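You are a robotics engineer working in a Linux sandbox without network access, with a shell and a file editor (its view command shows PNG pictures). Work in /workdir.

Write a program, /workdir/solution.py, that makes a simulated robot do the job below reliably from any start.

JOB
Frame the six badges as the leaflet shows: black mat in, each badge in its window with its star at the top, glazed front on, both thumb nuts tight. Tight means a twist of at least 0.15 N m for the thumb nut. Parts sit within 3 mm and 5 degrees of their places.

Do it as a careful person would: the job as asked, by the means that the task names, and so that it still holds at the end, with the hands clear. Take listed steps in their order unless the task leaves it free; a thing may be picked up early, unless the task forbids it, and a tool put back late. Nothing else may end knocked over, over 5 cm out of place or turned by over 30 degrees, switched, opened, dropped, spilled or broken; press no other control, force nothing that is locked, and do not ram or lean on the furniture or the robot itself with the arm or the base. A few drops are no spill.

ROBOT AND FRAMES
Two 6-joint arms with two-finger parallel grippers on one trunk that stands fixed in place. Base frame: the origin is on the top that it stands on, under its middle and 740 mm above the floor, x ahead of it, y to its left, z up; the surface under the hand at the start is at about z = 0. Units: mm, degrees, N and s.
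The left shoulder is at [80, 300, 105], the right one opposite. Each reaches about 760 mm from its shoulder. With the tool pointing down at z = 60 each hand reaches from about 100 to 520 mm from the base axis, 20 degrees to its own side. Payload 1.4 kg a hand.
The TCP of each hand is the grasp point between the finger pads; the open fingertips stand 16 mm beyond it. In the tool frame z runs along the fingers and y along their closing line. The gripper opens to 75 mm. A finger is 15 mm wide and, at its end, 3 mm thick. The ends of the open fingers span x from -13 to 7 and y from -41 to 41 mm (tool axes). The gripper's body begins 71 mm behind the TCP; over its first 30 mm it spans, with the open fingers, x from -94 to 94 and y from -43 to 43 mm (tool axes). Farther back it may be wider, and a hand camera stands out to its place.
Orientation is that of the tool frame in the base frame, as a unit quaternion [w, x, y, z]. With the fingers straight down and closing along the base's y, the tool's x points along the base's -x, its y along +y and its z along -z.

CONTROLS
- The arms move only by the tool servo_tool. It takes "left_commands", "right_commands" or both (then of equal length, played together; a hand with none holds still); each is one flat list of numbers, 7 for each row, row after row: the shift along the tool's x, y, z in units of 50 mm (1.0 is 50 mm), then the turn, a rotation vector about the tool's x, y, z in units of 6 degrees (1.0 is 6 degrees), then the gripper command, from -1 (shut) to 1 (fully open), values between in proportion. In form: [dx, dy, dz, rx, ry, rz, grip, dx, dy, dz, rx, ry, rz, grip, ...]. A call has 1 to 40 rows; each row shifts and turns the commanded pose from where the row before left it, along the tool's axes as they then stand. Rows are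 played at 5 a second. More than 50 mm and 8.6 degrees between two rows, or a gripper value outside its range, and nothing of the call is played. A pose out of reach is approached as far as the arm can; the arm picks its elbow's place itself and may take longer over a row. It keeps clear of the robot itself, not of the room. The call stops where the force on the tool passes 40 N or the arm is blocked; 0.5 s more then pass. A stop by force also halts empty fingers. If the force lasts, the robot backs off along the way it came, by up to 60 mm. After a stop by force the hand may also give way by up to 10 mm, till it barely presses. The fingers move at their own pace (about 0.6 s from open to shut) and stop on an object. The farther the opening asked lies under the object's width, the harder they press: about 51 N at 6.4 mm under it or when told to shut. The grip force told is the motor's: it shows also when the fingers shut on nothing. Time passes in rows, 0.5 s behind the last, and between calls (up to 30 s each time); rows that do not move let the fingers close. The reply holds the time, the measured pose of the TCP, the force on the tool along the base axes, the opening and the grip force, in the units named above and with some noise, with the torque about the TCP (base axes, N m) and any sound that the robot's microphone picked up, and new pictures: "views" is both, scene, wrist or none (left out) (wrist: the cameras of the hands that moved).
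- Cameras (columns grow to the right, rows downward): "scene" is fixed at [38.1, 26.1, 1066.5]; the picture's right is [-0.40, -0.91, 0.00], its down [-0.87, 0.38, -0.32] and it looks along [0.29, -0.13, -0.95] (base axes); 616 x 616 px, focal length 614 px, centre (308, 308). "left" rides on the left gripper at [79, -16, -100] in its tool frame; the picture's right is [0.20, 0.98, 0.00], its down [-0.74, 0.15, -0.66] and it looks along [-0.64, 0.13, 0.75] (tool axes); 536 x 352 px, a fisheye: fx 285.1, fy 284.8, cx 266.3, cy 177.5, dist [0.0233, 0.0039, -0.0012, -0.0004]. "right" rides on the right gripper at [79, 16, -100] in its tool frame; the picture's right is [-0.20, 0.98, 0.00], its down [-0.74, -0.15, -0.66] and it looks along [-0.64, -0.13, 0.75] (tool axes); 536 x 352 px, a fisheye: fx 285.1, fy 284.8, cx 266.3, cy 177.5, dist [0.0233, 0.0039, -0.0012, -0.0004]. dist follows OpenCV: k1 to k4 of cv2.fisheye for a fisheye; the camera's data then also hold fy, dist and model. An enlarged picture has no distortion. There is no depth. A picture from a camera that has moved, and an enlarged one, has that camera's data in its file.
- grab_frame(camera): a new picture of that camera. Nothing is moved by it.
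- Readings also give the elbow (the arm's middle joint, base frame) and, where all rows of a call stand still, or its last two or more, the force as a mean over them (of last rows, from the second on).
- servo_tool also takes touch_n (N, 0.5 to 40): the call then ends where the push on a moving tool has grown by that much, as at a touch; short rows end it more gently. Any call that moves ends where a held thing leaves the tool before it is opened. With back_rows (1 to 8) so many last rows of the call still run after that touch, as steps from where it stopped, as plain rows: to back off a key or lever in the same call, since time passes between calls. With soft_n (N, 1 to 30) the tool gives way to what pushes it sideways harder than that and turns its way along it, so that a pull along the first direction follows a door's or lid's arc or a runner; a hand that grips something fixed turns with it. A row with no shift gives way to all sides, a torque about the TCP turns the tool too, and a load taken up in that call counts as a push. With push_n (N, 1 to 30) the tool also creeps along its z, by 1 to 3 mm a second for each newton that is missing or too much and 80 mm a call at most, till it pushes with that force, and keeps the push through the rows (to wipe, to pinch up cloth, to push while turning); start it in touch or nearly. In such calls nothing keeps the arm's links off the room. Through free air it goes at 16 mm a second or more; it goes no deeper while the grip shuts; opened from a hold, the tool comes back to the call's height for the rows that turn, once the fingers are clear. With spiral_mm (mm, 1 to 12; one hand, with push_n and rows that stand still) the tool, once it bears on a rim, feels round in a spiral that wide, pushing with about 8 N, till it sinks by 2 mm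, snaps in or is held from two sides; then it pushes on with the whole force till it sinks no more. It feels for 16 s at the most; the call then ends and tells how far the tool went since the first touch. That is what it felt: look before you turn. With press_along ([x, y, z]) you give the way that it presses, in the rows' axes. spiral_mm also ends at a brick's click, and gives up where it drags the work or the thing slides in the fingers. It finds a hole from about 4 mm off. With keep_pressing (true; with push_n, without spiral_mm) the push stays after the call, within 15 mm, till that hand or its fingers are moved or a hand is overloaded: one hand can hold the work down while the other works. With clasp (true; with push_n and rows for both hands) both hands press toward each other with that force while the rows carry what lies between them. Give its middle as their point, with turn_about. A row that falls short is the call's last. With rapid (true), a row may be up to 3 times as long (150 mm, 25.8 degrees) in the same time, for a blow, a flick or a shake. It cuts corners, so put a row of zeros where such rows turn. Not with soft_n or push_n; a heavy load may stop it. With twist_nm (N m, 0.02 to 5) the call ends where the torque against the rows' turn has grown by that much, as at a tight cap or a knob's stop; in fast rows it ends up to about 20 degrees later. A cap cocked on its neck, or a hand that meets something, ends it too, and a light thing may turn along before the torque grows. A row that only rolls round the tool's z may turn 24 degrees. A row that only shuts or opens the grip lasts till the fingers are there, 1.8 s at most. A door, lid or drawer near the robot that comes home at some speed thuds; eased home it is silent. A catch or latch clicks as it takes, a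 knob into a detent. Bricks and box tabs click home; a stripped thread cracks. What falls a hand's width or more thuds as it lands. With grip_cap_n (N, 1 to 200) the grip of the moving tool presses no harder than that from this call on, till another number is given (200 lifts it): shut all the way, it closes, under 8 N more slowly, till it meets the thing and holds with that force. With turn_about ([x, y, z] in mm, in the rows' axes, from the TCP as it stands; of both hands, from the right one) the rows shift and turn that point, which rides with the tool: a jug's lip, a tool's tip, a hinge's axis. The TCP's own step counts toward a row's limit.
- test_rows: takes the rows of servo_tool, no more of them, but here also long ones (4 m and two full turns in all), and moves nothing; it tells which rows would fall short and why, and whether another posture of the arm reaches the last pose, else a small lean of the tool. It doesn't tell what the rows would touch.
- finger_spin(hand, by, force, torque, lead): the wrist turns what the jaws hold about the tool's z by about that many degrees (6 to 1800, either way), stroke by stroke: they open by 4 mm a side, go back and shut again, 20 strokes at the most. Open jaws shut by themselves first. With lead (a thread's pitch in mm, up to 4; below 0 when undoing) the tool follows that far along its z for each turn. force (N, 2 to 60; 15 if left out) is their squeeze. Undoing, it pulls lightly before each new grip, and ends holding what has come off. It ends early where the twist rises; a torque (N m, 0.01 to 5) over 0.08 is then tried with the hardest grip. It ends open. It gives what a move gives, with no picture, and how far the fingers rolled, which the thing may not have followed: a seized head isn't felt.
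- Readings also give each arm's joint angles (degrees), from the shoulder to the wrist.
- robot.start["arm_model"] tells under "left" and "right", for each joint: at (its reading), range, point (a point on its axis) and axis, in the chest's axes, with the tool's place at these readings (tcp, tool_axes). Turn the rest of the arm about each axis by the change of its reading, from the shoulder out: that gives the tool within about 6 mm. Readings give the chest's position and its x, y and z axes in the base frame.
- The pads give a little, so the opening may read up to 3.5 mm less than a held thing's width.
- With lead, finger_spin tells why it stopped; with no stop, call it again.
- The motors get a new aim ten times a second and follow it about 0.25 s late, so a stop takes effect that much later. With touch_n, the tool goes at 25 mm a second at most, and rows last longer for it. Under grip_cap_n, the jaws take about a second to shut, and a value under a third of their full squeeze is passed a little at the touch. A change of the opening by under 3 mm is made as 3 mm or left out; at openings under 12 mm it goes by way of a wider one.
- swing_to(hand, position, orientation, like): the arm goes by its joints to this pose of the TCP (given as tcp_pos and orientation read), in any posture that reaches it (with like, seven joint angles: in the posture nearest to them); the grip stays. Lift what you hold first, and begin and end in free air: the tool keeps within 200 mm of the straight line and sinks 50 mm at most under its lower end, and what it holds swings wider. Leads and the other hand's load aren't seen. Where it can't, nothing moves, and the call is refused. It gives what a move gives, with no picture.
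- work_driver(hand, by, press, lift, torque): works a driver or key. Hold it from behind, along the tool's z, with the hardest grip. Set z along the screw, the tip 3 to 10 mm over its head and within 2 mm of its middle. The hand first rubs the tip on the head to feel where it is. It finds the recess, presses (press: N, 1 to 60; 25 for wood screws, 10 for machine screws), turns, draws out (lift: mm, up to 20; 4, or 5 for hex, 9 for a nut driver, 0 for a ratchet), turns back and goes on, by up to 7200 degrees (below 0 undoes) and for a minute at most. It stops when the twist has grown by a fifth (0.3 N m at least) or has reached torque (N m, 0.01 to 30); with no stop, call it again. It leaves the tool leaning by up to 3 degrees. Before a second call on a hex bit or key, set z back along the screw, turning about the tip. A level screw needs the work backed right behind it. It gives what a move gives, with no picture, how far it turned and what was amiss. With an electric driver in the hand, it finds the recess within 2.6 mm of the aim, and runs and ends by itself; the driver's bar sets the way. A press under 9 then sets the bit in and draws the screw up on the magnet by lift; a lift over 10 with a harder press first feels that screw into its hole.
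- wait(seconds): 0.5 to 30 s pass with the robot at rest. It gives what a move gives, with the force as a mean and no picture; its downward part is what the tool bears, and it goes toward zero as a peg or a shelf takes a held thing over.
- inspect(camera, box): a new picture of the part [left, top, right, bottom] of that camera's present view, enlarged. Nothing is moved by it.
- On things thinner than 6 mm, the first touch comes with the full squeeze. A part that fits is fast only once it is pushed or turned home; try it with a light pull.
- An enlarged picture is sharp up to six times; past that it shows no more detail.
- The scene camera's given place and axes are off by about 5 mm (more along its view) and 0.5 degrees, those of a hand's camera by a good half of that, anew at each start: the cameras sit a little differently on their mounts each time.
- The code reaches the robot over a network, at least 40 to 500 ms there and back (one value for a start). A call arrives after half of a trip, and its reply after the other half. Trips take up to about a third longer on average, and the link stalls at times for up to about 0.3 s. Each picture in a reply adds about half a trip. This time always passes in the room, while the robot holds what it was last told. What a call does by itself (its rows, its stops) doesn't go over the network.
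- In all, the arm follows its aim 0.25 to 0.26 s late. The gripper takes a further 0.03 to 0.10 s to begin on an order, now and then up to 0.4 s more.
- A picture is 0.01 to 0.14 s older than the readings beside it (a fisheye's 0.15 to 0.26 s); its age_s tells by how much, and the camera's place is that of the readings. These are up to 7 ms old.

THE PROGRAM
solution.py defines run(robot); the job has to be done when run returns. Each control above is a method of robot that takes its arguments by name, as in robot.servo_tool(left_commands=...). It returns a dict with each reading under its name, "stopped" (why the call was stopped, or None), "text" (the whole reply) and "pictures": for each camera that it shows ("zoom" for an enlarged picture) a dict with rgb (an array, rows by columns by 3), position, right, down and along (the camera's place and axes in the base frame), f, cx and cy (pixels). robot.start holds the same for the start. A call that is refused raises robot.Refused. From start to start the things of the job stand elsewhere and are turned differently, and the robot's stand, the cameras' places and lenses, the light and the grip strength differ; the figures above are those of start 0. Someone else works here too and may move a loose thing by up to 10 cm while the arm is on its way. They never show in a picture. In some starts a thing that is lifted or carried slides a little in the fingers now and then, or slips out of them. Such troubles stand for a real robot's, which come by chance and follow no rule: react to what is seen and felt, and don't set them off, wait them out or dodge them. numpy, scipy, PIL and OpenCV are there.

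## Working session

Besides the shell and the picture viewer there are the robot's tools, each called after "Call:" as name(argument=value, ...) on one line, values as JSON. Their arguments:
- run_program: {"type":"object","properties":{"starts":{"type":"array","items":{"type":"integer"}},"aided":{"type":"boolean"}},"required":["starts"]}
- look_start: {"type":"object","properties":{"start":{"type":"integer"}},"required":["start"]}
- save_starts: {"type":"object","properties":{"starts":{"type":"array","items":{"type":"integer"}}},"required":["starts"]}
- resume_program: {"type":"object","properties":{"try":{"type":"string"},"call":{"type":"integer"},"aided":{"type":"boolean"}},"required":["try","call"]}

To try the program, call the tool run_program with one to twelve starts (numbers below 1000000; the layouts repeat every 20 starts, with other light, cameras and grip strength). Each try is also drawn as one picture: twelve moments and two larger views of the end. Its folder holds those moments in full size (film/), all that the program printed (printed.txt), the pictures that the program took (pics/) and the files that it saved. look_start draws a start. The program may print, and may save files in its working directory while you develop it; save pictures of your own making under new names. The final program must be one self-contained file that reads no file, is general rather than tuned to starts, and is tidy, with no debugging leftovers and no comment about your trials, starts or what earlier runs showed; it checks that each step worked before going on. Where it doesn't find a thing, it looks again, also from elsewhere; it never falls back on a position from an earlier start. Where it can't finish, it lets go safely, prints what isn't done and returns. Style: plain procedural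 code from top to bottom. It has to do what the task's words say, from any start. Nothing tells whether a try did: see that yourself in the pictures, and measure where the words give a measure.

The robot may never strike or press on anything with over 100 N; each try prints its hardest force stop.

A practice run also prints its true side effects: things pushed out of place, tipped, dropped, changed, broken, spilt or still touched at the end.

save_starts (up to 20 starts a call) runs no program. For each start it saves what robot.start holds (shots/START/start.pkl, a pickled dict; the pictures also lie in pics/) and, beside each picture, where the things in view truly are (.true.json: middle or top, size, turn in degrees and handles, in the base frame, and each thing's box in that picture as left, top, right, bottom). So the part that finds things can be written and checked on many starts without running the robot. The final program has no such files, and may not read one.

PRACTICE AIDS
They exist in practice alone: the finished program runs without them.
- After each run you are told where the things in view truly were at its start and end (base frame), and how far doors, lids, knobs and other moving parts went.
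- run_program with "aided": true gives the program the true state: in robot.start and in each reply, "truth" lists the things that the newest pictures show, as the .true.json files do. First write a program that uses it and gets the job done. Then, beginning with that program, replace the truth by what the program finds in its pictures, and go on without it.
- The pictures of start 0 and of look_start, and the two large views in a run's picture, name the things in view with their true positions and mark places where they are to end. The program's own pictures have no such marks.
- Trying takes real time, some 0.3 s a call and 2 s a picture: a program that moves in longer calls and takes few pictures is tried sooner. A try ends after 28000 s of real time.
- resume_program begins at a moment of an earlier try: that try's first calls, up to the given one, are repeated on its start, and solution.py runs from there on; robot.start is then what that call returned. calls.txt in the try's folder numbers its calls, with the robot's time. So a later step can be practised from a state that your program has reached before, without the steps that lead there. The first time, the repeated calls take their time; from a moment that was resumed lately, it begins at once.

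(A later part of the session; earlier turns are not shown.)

```bash
cd /workdir; ls; ls src dev; wc -l src/*.py; diff -rq src tmp/src_036
```

```text
__pycache__
dev
pics
runs
shots
solution.py
src
start0
tmp
dev:
build.sh
c1.py
c2.py
c3.py
e2.py
e3.py
e4.py
e5.py
e6.py
ed.py
f1.py
g1.py
g2.py
geo.py
hooks.py
k1.py
k2.py
kin.py
lg.sh
lib0.py
mont.py
off.py
show.py
t1.py
t10.py
t11.py
t12.py
t13.py
t14.py
t15.py
t16.py
t17.py
t18.py
t19.py
t2.py
t20.py
t21.py
t22.py
t23.py
t24.py
t25.py
t26.py
t27.py
t28.py
t29.py
t3.py
t30.py
t31.py
t32.py
t33.py
t34.py
t35.py
t36.py
t37.py
t38.py
t39.py
t4.py
t40.py
t41.py
t42.py
t43.py
t44.py
t45.py
t46.py
t47.py
t48.py
t49.py
t5.py
t50.py
t51.py
t52.py
t53.py
t6.py
t7.py
t8.py
t9.py
x1.py
x2.py
x3.py
x4.py
x5.py
x6.py
x7.py
x8.py
x9.py

src:
a_base.py
b_motion.py
c_vision.py
d_find.py
e_handle.py
f_steps.py
g_run.py
  216 src/a_base.py
  159 src/b_motion.py
  354 src/c_vision.py
  272 src/d_find.py
  318 src/e_handle.py
  222 src/f_steps.py
   63 src/g_run.py
 1604 total
```

```bash
cd /workdir; cat src/a_base.py src/b_motion.py
```

```text
"""Frames six badges in the shadow box: mat, badges, glazed front, two thumb nuts.

Units are mm and degrees. A pose is a 4 x 4 matrix in the base frame. A thing's own
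frame lies in the middle of its top face, with z up and x toward the top of the picture.
"""
import cv2
import numpy as np
from scipy.optimize import least_squares
from scipy.spatial.transform import Rotation

# The leaflet: the badges in the order of its steps, each with its window's place in the mat.
WINDOWS = {"green": (31, -61), "yellow": (31, 0), "red": (31, 61),
           "orange": (-31, -61), "purple": (-31, 0), "blue": (-31, 61)}
HUES = {"red": 358, "orange": 24, "yellow": 45, "green": 141, "blue": 220, "purple": 273}

# The kit.
FRAME_OUTER, FRAME_INNER, MAT_HALF = (85, 115), (65, 95), (64, 94)
BOX_TOP, BOX_DEPTH, BOARD_TOP, CHAMFER = 27.0, 13.0, 9.0, 1.5
STUD_Y, STUD_HEIGHT, STUD_RADIUS, PITCH = 105.0, 23.0, 3.0, 1.0
STUDS = {"left nut": (0, STUD_Y), "right nut": (0, -STUD_Y)}
WINDOW_RADIUS, BADGE_RADIUS = 23.0, 22.0
NUT_RADIUS, NUT_GRIP, COLLAR_RADIUS, BORE_RADIUS = 11.72, 9.4, 7.0, 3.2
RING_RADII, STAR_OFFSET, STAR_RADII = (17.4, 18.4), 7.2, (7.4, 2.8)
THICKNESS = {"box": 18.0, "front": 15.0, "mat": 3.0, "badge": 8.0, "nut": 14.0}
SIZES = {"box": 115, "front": 115, "mat": 94, "badge": 22, "nut": 12}  # from the middle to the end

# The robot.
SIDE, OTHER = {"left": 1, "right": -1}, {"left": "right", "right": "left"}
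JOINTS = [0, 1, 3, 4, 5, 6]
FRICTION = np.array([0.5, 0.15, 1.2, 1.2, 1.1, 1.0])  # about how far each joint trails its aim
FRICTION_PER_MM = np.array([0, 0.0043, 0, 0, 0, 0])  # the shoulder's grows with the reach
SAG = np.array([0, 0, 0.35, 0, 0, 0])
FINGERTIP, TRUNK_RADIUS = 16.0, 80.0
ROOMY = np.array([2, 2, 11, 7, 2, 2])  # how far the joints keep from their ends where the hand may as well lean
STRETCHED = 35.0  # with the elbow straighter than this, the hand cannot be placed exactly
UNCALIBRATED, CALIBRATED = (30, 30, 15, 4, 4, 6), (20, 20, 6, 1.5, 1.5, 6)  # how far off a first guess may be
# For each kind of thing: the opening with which to come down, its width in the grip, and the squeeze.
GRIPS = {"mat": (36, 18, 25), "badge": (57, 44, 25), "front": (40, 20, 50), "nut": (40, 24, 25)}
HOVER = {"mat": 18, "badge": 17, "front": 30, "nut": 32}  # how far above its place a thing is lined up
CLEAR_HEIGHT = 65.0  # above the studs and their nuts, the highest things on the board
STROKE_ROLL = 112.0  # a stroke on a nut goes from this roll of the tool to its opposite
NUDGES = [(0, 0), (0, 0), (0, 1.2), (0, -1.2), (1.2, 0), (-1.2, 0), (0, 0)]  # aims in turn at a stud
ASKEW = 15.0  # a badge or nut that leans more than this is first set upright
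TWIST = 0.3  # N m; twice what the nuts need

robot = None
arms = {}
things = {}  # name -> the pose in which it was last seen
seats = {}  # badge -> its measured pose in the box's frame
approaches = []  # (name, the tool's yaw) of each try to pick a thing up


# ---------------------------------------------------------------- poses

def pose(position=(0, 0, 0), turn=(0, 0, 0)):
    result = np.eye(4)
    result[:3, :3] = cv2.Rodrigues(np.radians(np.array(turn, float)))[0]
    result[:3, 3] = position
    return result


def inverse(frame):
    return np.linalg.inv(frame)


def carry(frame, points):
    return np.asarray(points, float) @ frame[:3, :3].T + frame[:3, 3]


def difference(to, start):
    """The shift and the turn, along the base axes, that lead from start to to."""
    turn = cv2.Rodrigues(to[:3, :3] @ start[:3, :3].T)[0].ravel()
    return np.r_[to[:3, 3] - start[:3, 3], np.degrees(turn)]


def moved(frame, shift=(0, 0, 0), turn=(0, 0, 0)):
    """The frame shifted along the base axes and turned about its own origin."""
    result = pose(turn=turn) @ frame
    result[:3, 3] = frame[:3, 3] + shift
    return result


def raised(frame, height):
    return moved(frame, (0, 0, height))


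def yaw_of(frame):
    return np.degrees(np.arctan2(frame[1, 0], frame[0, 0]))


def tilt_of(frame):
    return np.degrees(np.arccos(np.clip(frame[2, 2], -1, 1)))


def spun_like(frame, other):
    """The frame, turned about its own z to agree best with other."""
    turn = (inverse(frame) @ other)[:2, :2]
    return frame @ pose(turn=(0, 0, np.degrees(np.arctan2(turn[1, 0] - turn[0, 1], turn.trace()))))


def levelled(frame):
    return pose(frame[:3, 3], (0, 0, yaw_of(frame)))


def wrapped(angle, period=360):
    return (angle + period / 2) % period - period / 2


def heading(angle):
    return np.array([np.cos(np.radians(angle)), np.sin(np.radians(angle)), 0.0])


def hand_pose(tips, yaw, tilt=0.0):
    """The tool pointing down with its fingertips at tips. Its camera looks toward yaw,
    and the fingers point forward by tilt."""
    return pose(tips, (0, 0, yaw)) @ pose(turn=(0, 180 - tilt, 0)) @ pose((0, 0, -FINGERTIP))


def kind_of(name):
    return "badge" if name in WINDOWS else name.split()[-1]


# ---------------------------------------------------------------- the arms' geometry

def set_up_arm(hand):
    start = robot.start
    model, chest = start["arm_model"][hand], np.array(start["chest position"])
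    axes = np.array(model["axis"])[JOINTS]
    u, _, vt = np.linalg.svd(np.array(model["tool_axes"]).T)
    rest = pose(np.array(model["tcp"]) + chest)
    rest[:3, :3] = u @ vt
    at = np.array(model["at"])[JOINTS]
    limits = np.array(model["range"], float)[JOINTS]
    limits[2, 0] = STRETCHED
    mount = inverse(rest) @ camera_pose(start["pictures"][hand])
    arms[hand] = {
        "at": at, "range": limits, "rest": rest,
        "points": np.array(model["point"])[JOINTS] + chest,
        "axes": axes / np.linalg.norm(axes, axis=1)[:, None],
        "stated mount": mount, "mount": mount, "offsets": np.zeros(6), "base": np.eye(4),
        "joints": at, "slack": np.zeros(6), "friction": FRICTION, "grip": 1.0, "gap": start[hand + "_finger_gap"],
        "held": None, "in hand": None, "taken from": None, "parked": False,
        "spread": UNCALIBRATED}


def chain(hand, joints):
    """The tool's pose as the robot reads it at these joint angles, and its Jacobian."""
    arm, frame, axes, points = arms[hand], np.eye(4), [], []
    for axis, point, angle in zip(arm["axes"], arm["points"], joints - arm["at"]):
        axes.append(frame[:3, :3] @ axis)
        points.append(carry(frame, point))
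        link = pose(turn=axis * angle)
        link[:3, 3] = point - link[:3, :3] @ point
        frame = frame @ link
    frame = frame @ arm["rest"]
    shifts = np.radians(np.cross(axes, frame[:3, 3] - np.array(points)))
    return frame, np.hstack([shifts, axes]).T


def unchain(hand, frame, joints):
    """The joint angles at which the robot reads this pose, or None."""
    for _ in range(30):
        now, jacobian = chain(hand, joints)
        error = difference(frame, now)
        if np.abs(error).max() < 2e-3:
            return joints
        step = np.linalg.solve(jacobian.T @ jacobian + 1e-4 * np.eye(6), jacobian.T @ error)
        joints = joints + step * min(1.0, 25 / np.abs(step).max())
    return None


def tool(hand, joints=None):
    """Where the tool truly is, after calibration."""
    arm = arms[hand]
    return arm["base"] @ chain(hand, (arm["joints"] if joints is None else joints) + arm["offsets"])[0]


def bearing(hand, point):
    """The direction and the distance of a point from the arm's upright axis."""
    x, y = point[:2] - carry(arms[hand]["base"], arms[hand]["points"][0])[:2]
    return np.degrees(np.arctan2(y, x)), np.hypot(x, y)


def solve(hand, frame, margin=2.0):
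    """The joint readings that truly bring the tool to this pose, or None if it is out of reach."""
    arm = arms[hand]
    frame = inverse(arm["base"]) @ frame
    azimuth = np.degrees(np.arctan2(*(carry(frame, (0, 0, -150)) - arm["points"][0])[1::-1]))
    ahead, aside, up = frame[:3, 2] @ pose(turn=(0, 0, azimuth))[:3, :3]
    pitch, swing = np.degrees([np.arctan2(ahead, -up), np.arcsin(aside)])
    guess = np.array([azimuth * arm["axes"][0, 2], 25, 90, 65 - pitch, 90 + swing * arm["axes"][4, 0], 0])
    guess[5] = -yaw_of(inverse(chain(hand, guess)[0]) @ frame) * arm["axes"][5, 2]
    joints = unchain(hand, frame, guess)
    if joints is None:
        return None
    joints = joints - arm["offsets"]
    low, high = arm["range"].T
    return joints if np.all((joints > low + margin) & (joints < high - margin)) else None


def leeway(hand, frame):
    """How far the joints stay from their ends in this pose."""
    joints = solve(hand, frame)
    return 0 if joints is None else np.abs(arms[hand]["range"].T - joints).min()


def solve_leaning(hand, frame, margin=2.0):
    """As solve, but the fingers may point outward as far as the reach demands."""
    outward = heading(bearing(hand, frame[:3, 3])[0] - 90)
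    for lean in range(0, 41, 1):
        joints = solve(hand, moved(frame, turn=outward * lean), margin)
        if joints is not None:
            return joints
    raise RuntimeError(f"the {hand} hand cannot reach {frame[:3, 3].round()}")


# ---------------------------------------------------------------- moving

def take_readings(reply):
    for hand, arm in arms.items():
        w, *vector = reply[hand + "_orientation"]
        size = max(np.linalg.norm(vector), 1e-9)
        frame = pose(reply[hand + "_tcp_pos"], np.array(vector) / size * np.degrees(2 * np.arctan2(size, w)))
        read = np.array(reply[hand + "_joint angles"])[JOINTS]
        joints = unchain(hand, frame, read)
        arm["joints"] = read if joints is None else joints
        arm["gap"] = reply[hand + "_finger_gap"]
    return reply


def send(hand, rows, **options):
    for first in range(0, len(rows), 40):
        commands = [float(value) for row in rows[first:first + 40] for value in (*row, arms[hand]["grip"])]
        reply = take_readings(robot.servo_tool(**{hand + "_commands": commands}, **options))
        if reply["stopped"]:
            arms[hand]["slack"] = SAG / FRICTION
            break
    return reply


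def aim_for(hand, joints):
    """The commanded pose under which the joints, trailing by their friction, stand at these angles."""
    arm = arms[hand]
    reach = bearing(hand, carry(tool(hand, joints), (0, 0, -100)))[1]
    return chain(hand, joints - SAG + arm["slack"] * (arm["friction"] + FRICTION_PER_MM * reach))[0]


def follow(hand, path, **options):
    """Leads the joints through path."""
    arm, rows = arms[hand], []
    joints = arm["joints"]
    aim = aim_for(hand, joints)
    for goal in path:
        arm["slack"] = np.where(np.abs(goal - joints) > 0.01, np.sign(goal - joints), arm["slack"])
        step = difference(aim_for(hand, goal), aim)
        count = int(max(np.linalg.norm(step[:3]) / 48, np.linalg.norm(step[3:]) / 8.3)) + 1
        for _ in range(count):
            rows.append(np.r_[step[:3] @ aim[:3, :3] / 50, step[3:] @ aim[:3, :3] / 6] / count)
            aim = moved(aim, step[:3] / count, step[3:] / count)
        joints = goal
    arm["parked"] = False
    return send(hand, rows, **options)


def line(hand, start, end, stride, margin=2.0):
    """Joint angles along the straight way between two poses, stride mm apart."""
    step = difference(end, start)
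    count = int(max(np.linalg.norm(step[:3]) / stride, np.linalg.norm(step[3:5]) / 5)) + 1
    return [solve_leaning(hand, moved(start, step[:3] * share, step[3:] * share), margin)
            for share in np.linspace(0, 1, count + 1)[1:]]


def underhang(hand, frame):
    """How far the fingertips, or what they hold, reach below the TCP in this pose."""
    arm = arms[hand]
    points = [(-7, 0, FINGERTIP), (7, 0, FINGERTIP)]
    if arm["held"]:
        points = np.vstack([points, carry(arm["in hand"], np.vstack(solids(arm["held"])))])
    return frame[2, 3] - carry(frame, points)[:, 2].min()


def travel(hand, goal):
    """Goes to goal up, across and down, with the other hand out of the way."""
    if not arms[OTHER[hand]]["parked"]:
        park(OTHER[hand])
    go_over(hand, goal)


def go_over(hand, goal):
    start, margin = tool(hand), 2.0 if arms[hand]["held"] else ROOMY
    ends = [raised(frame, max(0, CLEAR_HEIGHT + underhang(hand, frame) - frame[2, 3])) for frame in (start, goal)]
    step = difference(goal, start)
    if np.linalg.norm(step[:2]) < 15 and np.linalg.norm(step[3:]) < 10:
        path = line(hand, start, goal, 8, margin)
    else:
        path = line(hand, start, ends[0], 12, margin)
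        first, last = path[-1], solve_leaning(hand, ends[1], margin)
        count = int(max(np.linalg.norm(step[:2]) / 28, np.abs(last - first).max() / 7)) + 1
        for share in np.linspace(0, 1, count + 1)[1:]:
            between = tool(hand, first + share * (last - first))
            between[:3, 3] = ends[0][:3, 3] + share * (ends[1][:3, 3] - ends[0][:3, 3])
            path.append(solve_leaning(hand, between, margin))
        path += line(hand, ends[1], goal, 12, margin)
    expect_free(follow(hand, path + path[-1:]))
    if np.linalg.norm(difference(tool(hand, path[-1]), tool(hand))[:3]) > 30:
        unwind(hand)
        raise RuntimeError(f"the {hand} hand did not arrive")


def unwind(hand):
    """Frees an arm that has lost touch with its aim, by sending its joints to a pose above where it stands."""
    joints = solve_leaning(hand, raised(tool(hand), 70), ROOMY)
    frame = chain(hand, joints)[0]
    orientation = np.roll(Rotation.from_matrix(frame[:3, :3]).as_quat(), 1)
    take_readings(robot.swing_to(hand=hand, position=frame[:3, 3].tolist(), orientation=orientation.tolist(),
                                 like=np.insert(joints, 2, 0).tolist()))


def expect_free(reply):
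    if reply["stopped"]:
        raise RuntimeError(f"a move was stopped: {reply['stopped']}")


def park(hand):
    go_over(hand, hand_pose((270, SIDE[hand] * 390, 100), SIDE[hand] * 15))
    arms[hand]["parked"] = True


def feel_friction(hand):
    """Rocks all joints to and fro. What they lose of each swing is twice the friction not yet allowed for."""
    arm, losses = arms[hand], []
    middle = arm["joints"]
    for side in (1, -1, 1, -1, 1, -1, 1):
        goal = middle + side * np.array([1, 1, -1, 1.5, 1.5, 1.5])
        expect_free(follow(hand, np.linspace(arm["joints"], goal, 9)[1:]))
        losses.append(np.sign(goal - middle) * (goal - arm["joints"]))
    arm["friction"] = arm["friction"] + np.clip(np.mean(losses[1:], 0) / 2, -0.5, 0.5)


def settle(hand, goal, within, tries, lever=0):
    """Brings the tool exactly to goal. Every joint backs off and comes in slowly from the side
    from which it will go on down, so that friction and backlash are the same each time."""
    arm = arms[hand]
    joints = solve_leaning(hand, goal, 3.0)
    down = np.linalg.solve(chain(hand, joints + arm["offsets"])[1], [0, 0, -1, 0, 0, 0])
    back = np.where(np.abs(down) > 0.02, np.sign(down), 1) * [0.8, 0.6, 0.7, 0.7, 0.8, 1.0]
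    blocked = 0
    for attempt in range(tries):
        end = joints if attempt < 2 else (joints + arm["joints"]) / 2
        path = line(hand, tool(hand), tool(hand, end - back), 8)
        expect_free(follow(hand, path + [end - back * share for share in (1, 0.9, 0.7, 0.5, 0.3, 0.15, 0.05, 0)]))
        error = difference(tool(hand, joints), tool(hand))
        blocked = blocked + 1 if attempt > 0 and error[2] < -3.5 else 0
        if blocked > 1:
            raise RuntimeError(f"something is in the way of the {hand} hand")
        if np.hypot(np.linalg.norm(error[:2]), lever * np.radians(error[5])) < within and abs(error[2]) < within + 1.2:
            break
    return error


def sink(hand, height, stride=2.0, **options):
    """Moves straight down (or up) until the TCP is at this height."""
    start = tool(hand)
    path = line(hand, start, raised(start, height - start[2, 3]), stride)
    for joints in path:
        joints[[0, 4, 5]] = arms[hand]["joints"][[0, 4, 5]]
    return follow(hand, path, **options)


def set_gap(hand, gap, force=None):
    arms[hand]["grip"] = float(np.clip(gap / 37.5 - 1, -1, 1))
    options = {"grip_cap_n": force} if force else {}
    return send(hand, [np.zeros(6)] * 2, **options)
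```

```bash
cd /workdir; cat src/c_vision.py
```

```text
# ---------------------------------------------------------------- pictures

def camera_pose(picture):
    u, _, vt = np.linalg.svd(np.array([picture["right"], picture["down"], picture["along"]]).T)
    frame = pose(picture["position"])
    frame[:3, :3] = u @ vt
    return frame


def project(picture, points):
    """Pixel places and depths of points in an enlarged picture."""
    local = carry(inverse(picture["pose"]), points)
    depth = np.maximum(local[..., 2], 1.0)
    return local[..., :2] / depth[..., None] * picture["f"] + (picture["cx"], picture["cy"]), depth


def sample(image, places):
    places = np.clip(places, -1e4, 1e4).astype(np.float32)
    return cv2.remap(image, places[..., 0], places[..., 1], cv2.INTER_LINEAR)


def zoom_box(camera, points):
    """The part of the camera's plain view that holds these points."""
    data = robot.start["pictures"][camera]
    frame = camera_pose(data) if camera == "scene" else tool(camera) @ arms[camera]["mount"]
    local = carry(inverse(frame), points)
    aside = np.hypot(local[:, 0], local[:, 1]) + 1e-9
    angle = np.arctan2(aside, local[:, 2])
    spread = angle * (1 + data["dist"][0] * angle ** 2) if "dist" in data else np.tan(np.minimum(angle, 1.4))
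    places = local[:, :2] * (data["f"] * spread / aside)[:, None] + (data["cx"], data["cy"])
    size = np.array(data["rgb"].shape[1::-1])
    border = np.array([0 if camera == "scene" else 45, 0])
    low = np.clip(places.min(0), border, size - border - 40)
    high = np.clip(places.max(0), low + 40, size - border)
    return [int(value) for value in (*low, *high)]


def look(camera, points):
    """An enlarged picture of these points, with its true pose and the pixels that the hand leaves free."""
    picture = dict(robot.inspect(camera=camera, box=zoom_box(camera, points))["pictures"]["zoom"])
    picture["pose"] = camera_pose(picture)
    picture["free"] = np.pad(np.ones(np.array(picture["rgb"].shape[:2]) - 8, np.float32), 4)
    picture["colour"] = cv2.GaussianBlur(picture["rgb"].astype(np.float32), (0, 0), 0.7)
    if camera != "scene":
        arm = arms[camera]
        picture["pose"] = tool(camera) @ arm["mount"]
        cover(picture, tool(camera), gripper_solids(arm["gap"]))
    return picture


def cover(picture, frame, pieces):
    """Marks what these convex pieces hide."""
    free = picture["free"].copy()
    for corners in pieces:
        places, _ = project(picture, carry(frame, corners))
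        cv2.fillConvexPoly(free, cv2.convexHull(np.clip(places, -2e4, 2e4).astype(np.int32)), 0)
    picture["free"] = free


def block(x, y, z):
    return np.array([(a, b, c) for a in x for b in y for c in z], float)


def gripper_solids(gap):
    pieces = [block((-40, 10), (-52, 52), (-100, -68))]
    for side in (-1, 1):
        tip = block((-8, 8), side * (gap / 2 + np.array([-1, 4.5])), (17,))
        middle = block((-36, 9), side * (gap / 2 + np.array([-1, 12])), (-22,))
        root = block((-36, 10), side * (gap / 2 + np.array([-1, 24])), (-50, -72))
        pieces += [np.vstack([tip, middle]), np.vstack([middle, root])]
    return pieces


# ---------------------------------------------------------------- what the things look like

def arc(radius, z=0.0, centre=(0, 0), count=40):
    """Points of a circle, with their tangents."""
    angle = (np.arange(count) + 0.5) * 2 * np.pi / count
    cos, sin = np.cos(angle), np.sin(angle)
    return np.c_[centre[0] + radius * cos, centre[1] + radius * sin, np.full(count, z), -sin, cos, 0 * cos]


def stretch(start, end, count):
    """Points of a straight edge, with their tangents."""
    start, along = np.array(start, float), np.subtract(end, start)
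    shares = (np.arange(count) + 1.0) / (count + 1)
    return np.c_[start + np.outer(shares, along), np.tile(along / np.linalg.norm(along), (count, 1))]


def reverse(edge):
    return edge * [1, 1, 1, -1, -1, -1]


def rectangle(half, z=0.0, count=30):
    corners = [(x * half[0], y * half[1], z) for x, y in ((-1, -1), (1, -1), (1, 1), (-1, 1), (-1, -1))]
    return np.vstack([stretch(start, end, count) for start, end in zip(corners, corners[1:])])


def star_corners():
    angle = np.arange(10) * np.pi / 5
    radius = np.tile(STAR_RADII, 5)
    return np.c_[STAR_OFFSET + radius * np.cos(angle), radius * np.sin(angle), np.zeros(10)]


def solids(name):
    """Convex pieces that enclose a thing."""
    kind = kind_of(name)
    heights = (0, -THICKNESS[kind])
    if kind == "mat":
        return [block((-65, 65), (-95, 95), heights)]
    if kind in ("box", "front"):
        return [block(x, y, heights) for side in (-1, 1) for x, y in (
            ((side * 64, side * 86), (-116, 116)), ((-86, 86), (side * 94, side * 116)))]
    radius = BADGE_RADIUS if kind == "badge" else NUT_RADIUS
    return [np.vstack([arc(radius + 0.5, z, count=16)[:, :3] for z in heights])]


def outward(edge):
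    return np.c_[edge[:, 4], -edge[:, 3], edge[:, 5]]


def facing(edge, eye):
    """How far the upright face under each point of an edge is turned toward the eye, from -1 to 1."""
    sight = eye - edge[:, :3]
    return (sight * outward(edge)).sum(1) / np.linalg.norm(sight, axis=1)


def silhouette(radius, top, bottom, eye):
    """The outer edge of an upright cylinder."""
    rim, foot, side = arc(radius, top), arc(radius, bottom), facing(arc(radius, top), eye)
    flank = radius * heading(np.degrees(np.arctan2(eye[1], eye[0])) + 90)
    count = int((top - bottom) * 0.6 * side.max())
    return np.vstack([rim[side < 0] if eye[2] > top else reverse(rim[side > 0]),
                      foot[side > 0.1] if eye[2] > bottom else reverse(foot[side < 0]),
                      stretch(flank + (0, 0, bottom), flank + (0, 0, top), max(count, 0)),
                      stretch((0, 0, top) - flank, (0, 0, bottom) - flank, max(count, 0))])


def beside(edge, radius, top, bottom, eye):
    """The points of an edge that show neither before nor behind an upright cylinder."""
    sight = eye - edge[:, :3]
    ends = np.sort((np.array([top, bottom]) - edge[:, 2:3]) / (sight[:, 2:] + 1e-9))
    share = np.clip(-(edge[:, :2] * sight[:, :2]).sum(1) / (sight[:, :2] ** 2).sum(1), *ends.T)
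    return edge[np.linalg.norm(edge[:, :2] + share[:, None] * sight[:, :2], axis=1) > radius + 0.3]


def nut_outline(eye):
    head, collar = (NUT_RADIUS, -0.5, -NUT_GRIP), (COLLAR_RADIUS, -NUT_GRIP, -THICKNESS["nut"])
    edges = [beside(silhouette(*head, eye), *collar, eye), beside(silhouette(*collar, eye), *head, eye)]
    rim, slope = arc(NUT_RADIUS, -0.5), eye[2] / np.linalg.norm(eye)
    bore = arc(BORE_RADIUS, 0 if slope > 0 else -THICKNESS["nut"], count=30)
    if abs(slope) > 0.3:
        edges.append((bore if slope > 0 else reverse(bore))[facing(bore, eye) < 0.1])
    if slope > 0.6:
        edges.append(reverse(rim[facing(rim, eye) > 0.2]))
    return np.vstack(edges)


def outline(shape, eye):
    """The edges that show from eye, in the thing's frame, each with the marked side on its left.
    A badge has three shapes: its "ring", the whole print of a "badge", and the plain disc of its colour."""
    if shape in ("box", "front"):
        edge = np.vstack([rectangle(FRAME_OUTER), reverse(rectangle(FRAME_INNER))])
        edge = edge[np.abs(facing(edge, eye) - 0.07) > 0.08]
        chamfer_shows = ((eye - edge[:, :3]) * (outward(edge) + (0, 0, 1))).sum(1) > 0
        edge[:, :3] -= CHAMFER * np.where(chamfer_shows[:, None], (0, 0, 1), outward(edge))
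        return edge
    if shape == "mat":
        windows = [reverse(arc(WINDOW_RADIUS, -0.6, middle)) for middle in WINDOWS.values()]
        edge = np.vstack([rectangle(MAT_HALF, -0.6), *windows])
        return edge[facing(edge, eye) < 0]
    if shape == "window":
        edge = reverse(arc(WINDOW_RADIUS, -0.6, count=120))
        return edge[facing(edge, eye) < 0]
    if shape == "nut":
        return nut_outline(eye)
    if shape in HUES:
        return silhouette(BADGE_RADIUS, -2, -THICKNESS["badge"], eye)
    if shape == "stud":
        tip, flank = arc(STUD_RADIUS, -1.5), STUD_RADIUS * heading(np.degrees(np.arctan2(eye[1], eye[0])) + 90)
        return np.vstack([tip[facing(tip, eye) < 0], stretch(flank - (0, 0, 5), flank - (0, 0, 1.5), 8),
                          stretch(-flank - (0, 0, 1.5), -flank - (0, 0, 5), 8)])
    if shape == "display":
        edge = outline("badge", eye)
        return np.vstack([np.c_[carry(seat, edge[:, :3]), edge[:, 3:] @ seat[:3, :3].T] for seat in seats.values()])
    ring = [arc(RING_RADII[1], count=60), reverse(arc(RING_RADII[0], count=60))]
    star = star_corners()
    points = [stretch(start, end, 3) for start, end in zip(star, np.roll(star, -1, 0))]
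    return np.vstack(ring + (points if shape == "badge" else []))


def marking(colour, shape):
    """A grey picture in which the marked side of a shape's edges is the brighter one."""
    red, green, blue = np.moveaxis(colour, 2, 0)
    if shape in ("box", "front"):
        return np.log(blue + 20) * 2 + 8 * (blue - green) / (red + green + blue + 30)
    if shape in ("mat", "window"):
        return -np.log(red + green + 20)
    if shape in ("nut", "stud"):
        return np.log((red + 8) / (blue + 8)) * 2
    if shape in HUES:
        tint = np.cos(np.radians(HUES[shape] - np.array([0, 120, 240], np.float32)))
        return np.log(colour + 12) @ tint
    if shape == "badge":
        return 1.3 * (colour.min(2) + 5) / (colour.max(2) + 25)
    return colour.min(2) / 100


# ---------------------------------------------------------------- measuring a pose from edges

def find_edges(picture, grey, points, tangents, reach):
    """Searches across each expected edge. Gives the places found, the search directions and the contrasts."""
    places, depth = project(picture, points)
    along = project(picture, points + 0.1 * tangents)[0] - places
    along /= np.linalg.norm(along, axis=1)[:, None] + 1e-9
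    across = np.c_[-along[:, 1], along[:, 0]]
    span = np.clip(reach * picture["f"] / depth, 2, 70)[:, None]
    steps = np.arange(-np.ceil(span.max()) - 3, np.ceil(span.max()) + 3.1, 0.5)
    lanes = [places[:, None] + steps[:, None] * across[:, None] + side * along[:, None] for side in (-1.5, 0, 1.5)]
    colour = sum(sample(picture["colour"], lane) for lane in lanes) / 3
    level = sum(sample(grey, lane) for lane in lanes) / 3
    free = sample(picture["free"], lanes[1]) > 0.99
    contrast = (level[:, :-8] - level[:, 8:]) * (free[:, :-8] & free[:, 8:])
    steep = np.maximum(np.linalg.norm(colour[:, 2:-6] - colour[:, 6:-2], axis=2), 30 * (level[:, 2:-6] - level[:, 6:-2]))
    steps = steps[4:-4]
    score = steep * np.clip(contrast / 0.2, 0, 1) * (1 - 0.5 * (steps / span) ** 2) * (np.abs(steps) <= span)
    row, best = np.arange(len(points)), np.clip(score.argmax(1), 1, len(steps) - 2)
    before, peak, after = (steep[row, best + k] for k in (-1, 0, 1))
    offset = steps[best] + 0.25 * np.clip((before - after) / np.minimum(before - 2 * peak + after, -1e-6), -2, 2)
    shows = free[:, len(steps) // 2 + 4] & (depth > 20)
    return places + offset[:, None] * across, across, shows, np.where(score[row, best] > 4, contrast[row, best], 0)


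def fit(pictures, shape, guess, spread, reach):
    """Refines a guessed pose, good to about spread, on the edges within reach mm of it.
    Gives the pose and the share of the expected edges that it agrees with."""
    greys = [marking(picture["colour"], shape) for picture in pictures]
    frame, doubt = guess, np.diag(1 / np.array(spread, float) ** 2)
    for stage in [reach * 0.6 ** k for k in range(12) if reach * 0.6 ** k > 0.5] + [0.5, 0.4]:
        found = []
        for picture, grey in zip(pictures, greys):
            edge = outline(shape, carry(inverse(frame), picture["pose"][:3, 3]))
            places, across, shows, contrast = find_edges(
                picture, grey, carry(frame, edge[:, :3]), edge[:, 3:] @ frame[:3, :3].T, stage)
            found.append((picture, edge[shows, :3], places[shows], across[shows], contrast[shows] > 0.1))
        for _ in range(4):
            normal, pull, agreed = doubt.copy(), doubt @ difference(guess, frame), []
            for picture, points, places, across, sharp in found:
                points = carry(frame, points)
                now, depth = project(picture, points)
                miss = ((places - now) * across).sum(1)
                lean = ((now - (picture["cx"], picture["cy"])) * across).sum(1)
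                slope = np.c_[across * picture["f"], -lean] / depth[:, None] @ picture["pose"][:3, :3].T
                rows = np.c_[slope, np.radians(np.cross(points - frame[:3, 3], slope))]
                tolerance = np.maximum(0.5, 0.3 * stage * picture["f"] / depth)
                weight = sharp / (tolerance ** 2 + miss ** 2) / 4
                normal += rows.T @ (rows * weight[:, None])
                pull += rows.T @ (weight * miss)
                agreed.append(sharp & (np.abs(miss) < 2 * tolerance))
            step = np.linalg.solve(normal, pull)
            frame = moved(frame, step[:3], step[3:])
    agreed = np.concatenate(agreed)
    return frame, agreed.sum() / max(len(agreed), 0.3 * len(edge))


def measure(pictures, shape, guess, spread, reach):
    """As fit, but if few edges agree it also searches farther afield, and closer by."""
    best = fit(pictures, shape, guess, spread, reach)
    for doubt, scale in ((2, 2.2), (1, 0.4)):
        if best[1] < 0.85:
            other = fit(pictures, shape, guess, doubt * np.array(spread), scale * reach)
            best = other if other[1] > best[1] + 0.05 else best
    return best


# ---------------------------------------------------------------- spotting things in a view from above

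def from_above(picture, image, centre, half, step):
    """The image as it would show from straight above on the level plane through centre."""
    axis = np.arange(-half, half + 0.01, step)
    grid = np.stack(np.meshgrid(axis, axis, [0], indexing="ij"), -1)[:, :, 0] + centre
    places, depth = project(picture, grid)
    blur = np.clip(0.35 * step * picture["f"] / depth[len(axis) // 2, len(axis) // 2], 0.3, 3)
    free = sample(picture["free"], places) * (depth > 20)
    return sample(cv2.GaussianBlur(image, (0, 0), blur), places), free, grid


def stencil(kind, step, yaw):
    """Where a thing turned by yaw shows its mark, and where it does not."""
    size = 160 if kind in ("box", "front", "mat") else 23 if kind in ("badge", "nut") else 32
    axis = np.arange(-(size // step), size // step + 1) * step
    x, y = np.meshgrid(axis, axis, indexing="ij")
    radius = np.hypot(x, y)
    cos, sin, _ = heading(yaw)
    x, y = np.abs(x * cos + y * sin), np.abs(y * cos - x * sin)
    if kind == "badge":
        return np.abs(radius - np.mean(RING_RADII)) < 0.8, np.abs(radius - 22) < 1
    if kind == "nut":
        return radius < 11, np.abs(radius - 19) < 4
    if kind in HUES:
        return radius < 20, np.abs(radius - 28) < 3
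    if kind == "mat":
        inside = np.minimum(MAT_HALF[0] - x, MAT_HALF[1] - y)
        window = np.hypot(x - 31, np.minimum(y, np.abs(y - 61)))
        return (inside > 0) & (window > WINDOW_RADIUS), (window < WINDOW_RADIUS - 3) | (np.abs(inside + 8) < 6)
    rail = np.abs(np.minimum(FRAME_OUTER[0] - x, FRAME_OUTER[1] - y) - 10)
    return rail < 10, (rail > 12) & (rail < 26)


def mark_from_above(picture, kind, centre, half, step):
    colour, free, grid = from_above(picture, picture["colour"], centre, half, step)
    red, green, blue = np.moveaxis(colour, 2, 0)
    if kind == "badge":
        white = cv2.morphologyEx(colour.min(2), cv2.MORPH_TOPHAT, np.ones((5, 5)))
        mark = np.clip(cv2.dilate(white, np.ones((3, 3))) / 50, 0, 1)
    elif kind == "nut" or kind in HUES:
        tint = marking(colour, kind)
        ground = cv2.medianBlur(np.uint8(np.clip(tint * 60, 90 if kind == "nut" else 12, 255)), 81) / 60
        mark = np.clip((tint - ground - 0.15) / 0.3, 0, 1)
    elif kind == "mat":
        mark = np.clip((120 - colour.max(2)) / 50, 0, 1) * np.clip((45 - np.abs(red - blue)) / 20, 0, 1)
    else:
        mark = np.clip(np.maximum(20 * (np.minimum(red, blue) - green) / (red + green + blue + 30),
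                                  (blue - 225) / 20), 0, 1)
    return mark.astype(np.float32), free.astype(np.float32), grid


def candidates(picture, kind, centre, half, count):
    """The likeliest poses of things of this kind, about at the height of centre and within half of it."""
    step, margin = (0.7, 25) if kind in ("badge", "nut") else (1.5, 40)
    lifts, yaws = [0], [0]
    if kind in ("box", "front", "mat"):
        step, margin, lifts, yaws = 3.0, 130, (9, 0, -9, -18), range(-90, 90, 4)
    stencils = [[(part / part.sum()).astype(np.float32) for part in stencil(kind, step, yaw)] for yaw in yaws]
    scores, variants = [], []
    for lift in lifts:
        mark, free, grid = mark_from_above(picture, kind, centre + (0, 0, lift), half + margin, step)
        for yaw, (marked, plain) in zip(yaws, stencils):
            variants.append((centre[2] + lift, yaw))
            scores.append(cv2.filter2D((1.5 * mark - 0.5) * free, -1, marked, borderType=cv2.BORDER_CONSTANT)
                          - cv2.filter2D(mark * free, -1, plain, borderType=cv2.BORDER_CONSTANT))
    score, choice, places = np.max(scores, 0), np.argmax(scores, 0), grid[..., :2]
    score[np.abs(places - centre[:2]).max(2) > half] = 0
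    result = []
    for _ in range(count):
        best = np.unravel_index(score.argmax(), score.shape)
        if score[best] < 0.1:
            break
        height, yaw = variants[choice[best]]
        result.append(pose((*places[best], height), (0, 0, yaw)))
        score[np.linalg.norm(places - places[best], axis=2) < margin] = 0
    return result
```

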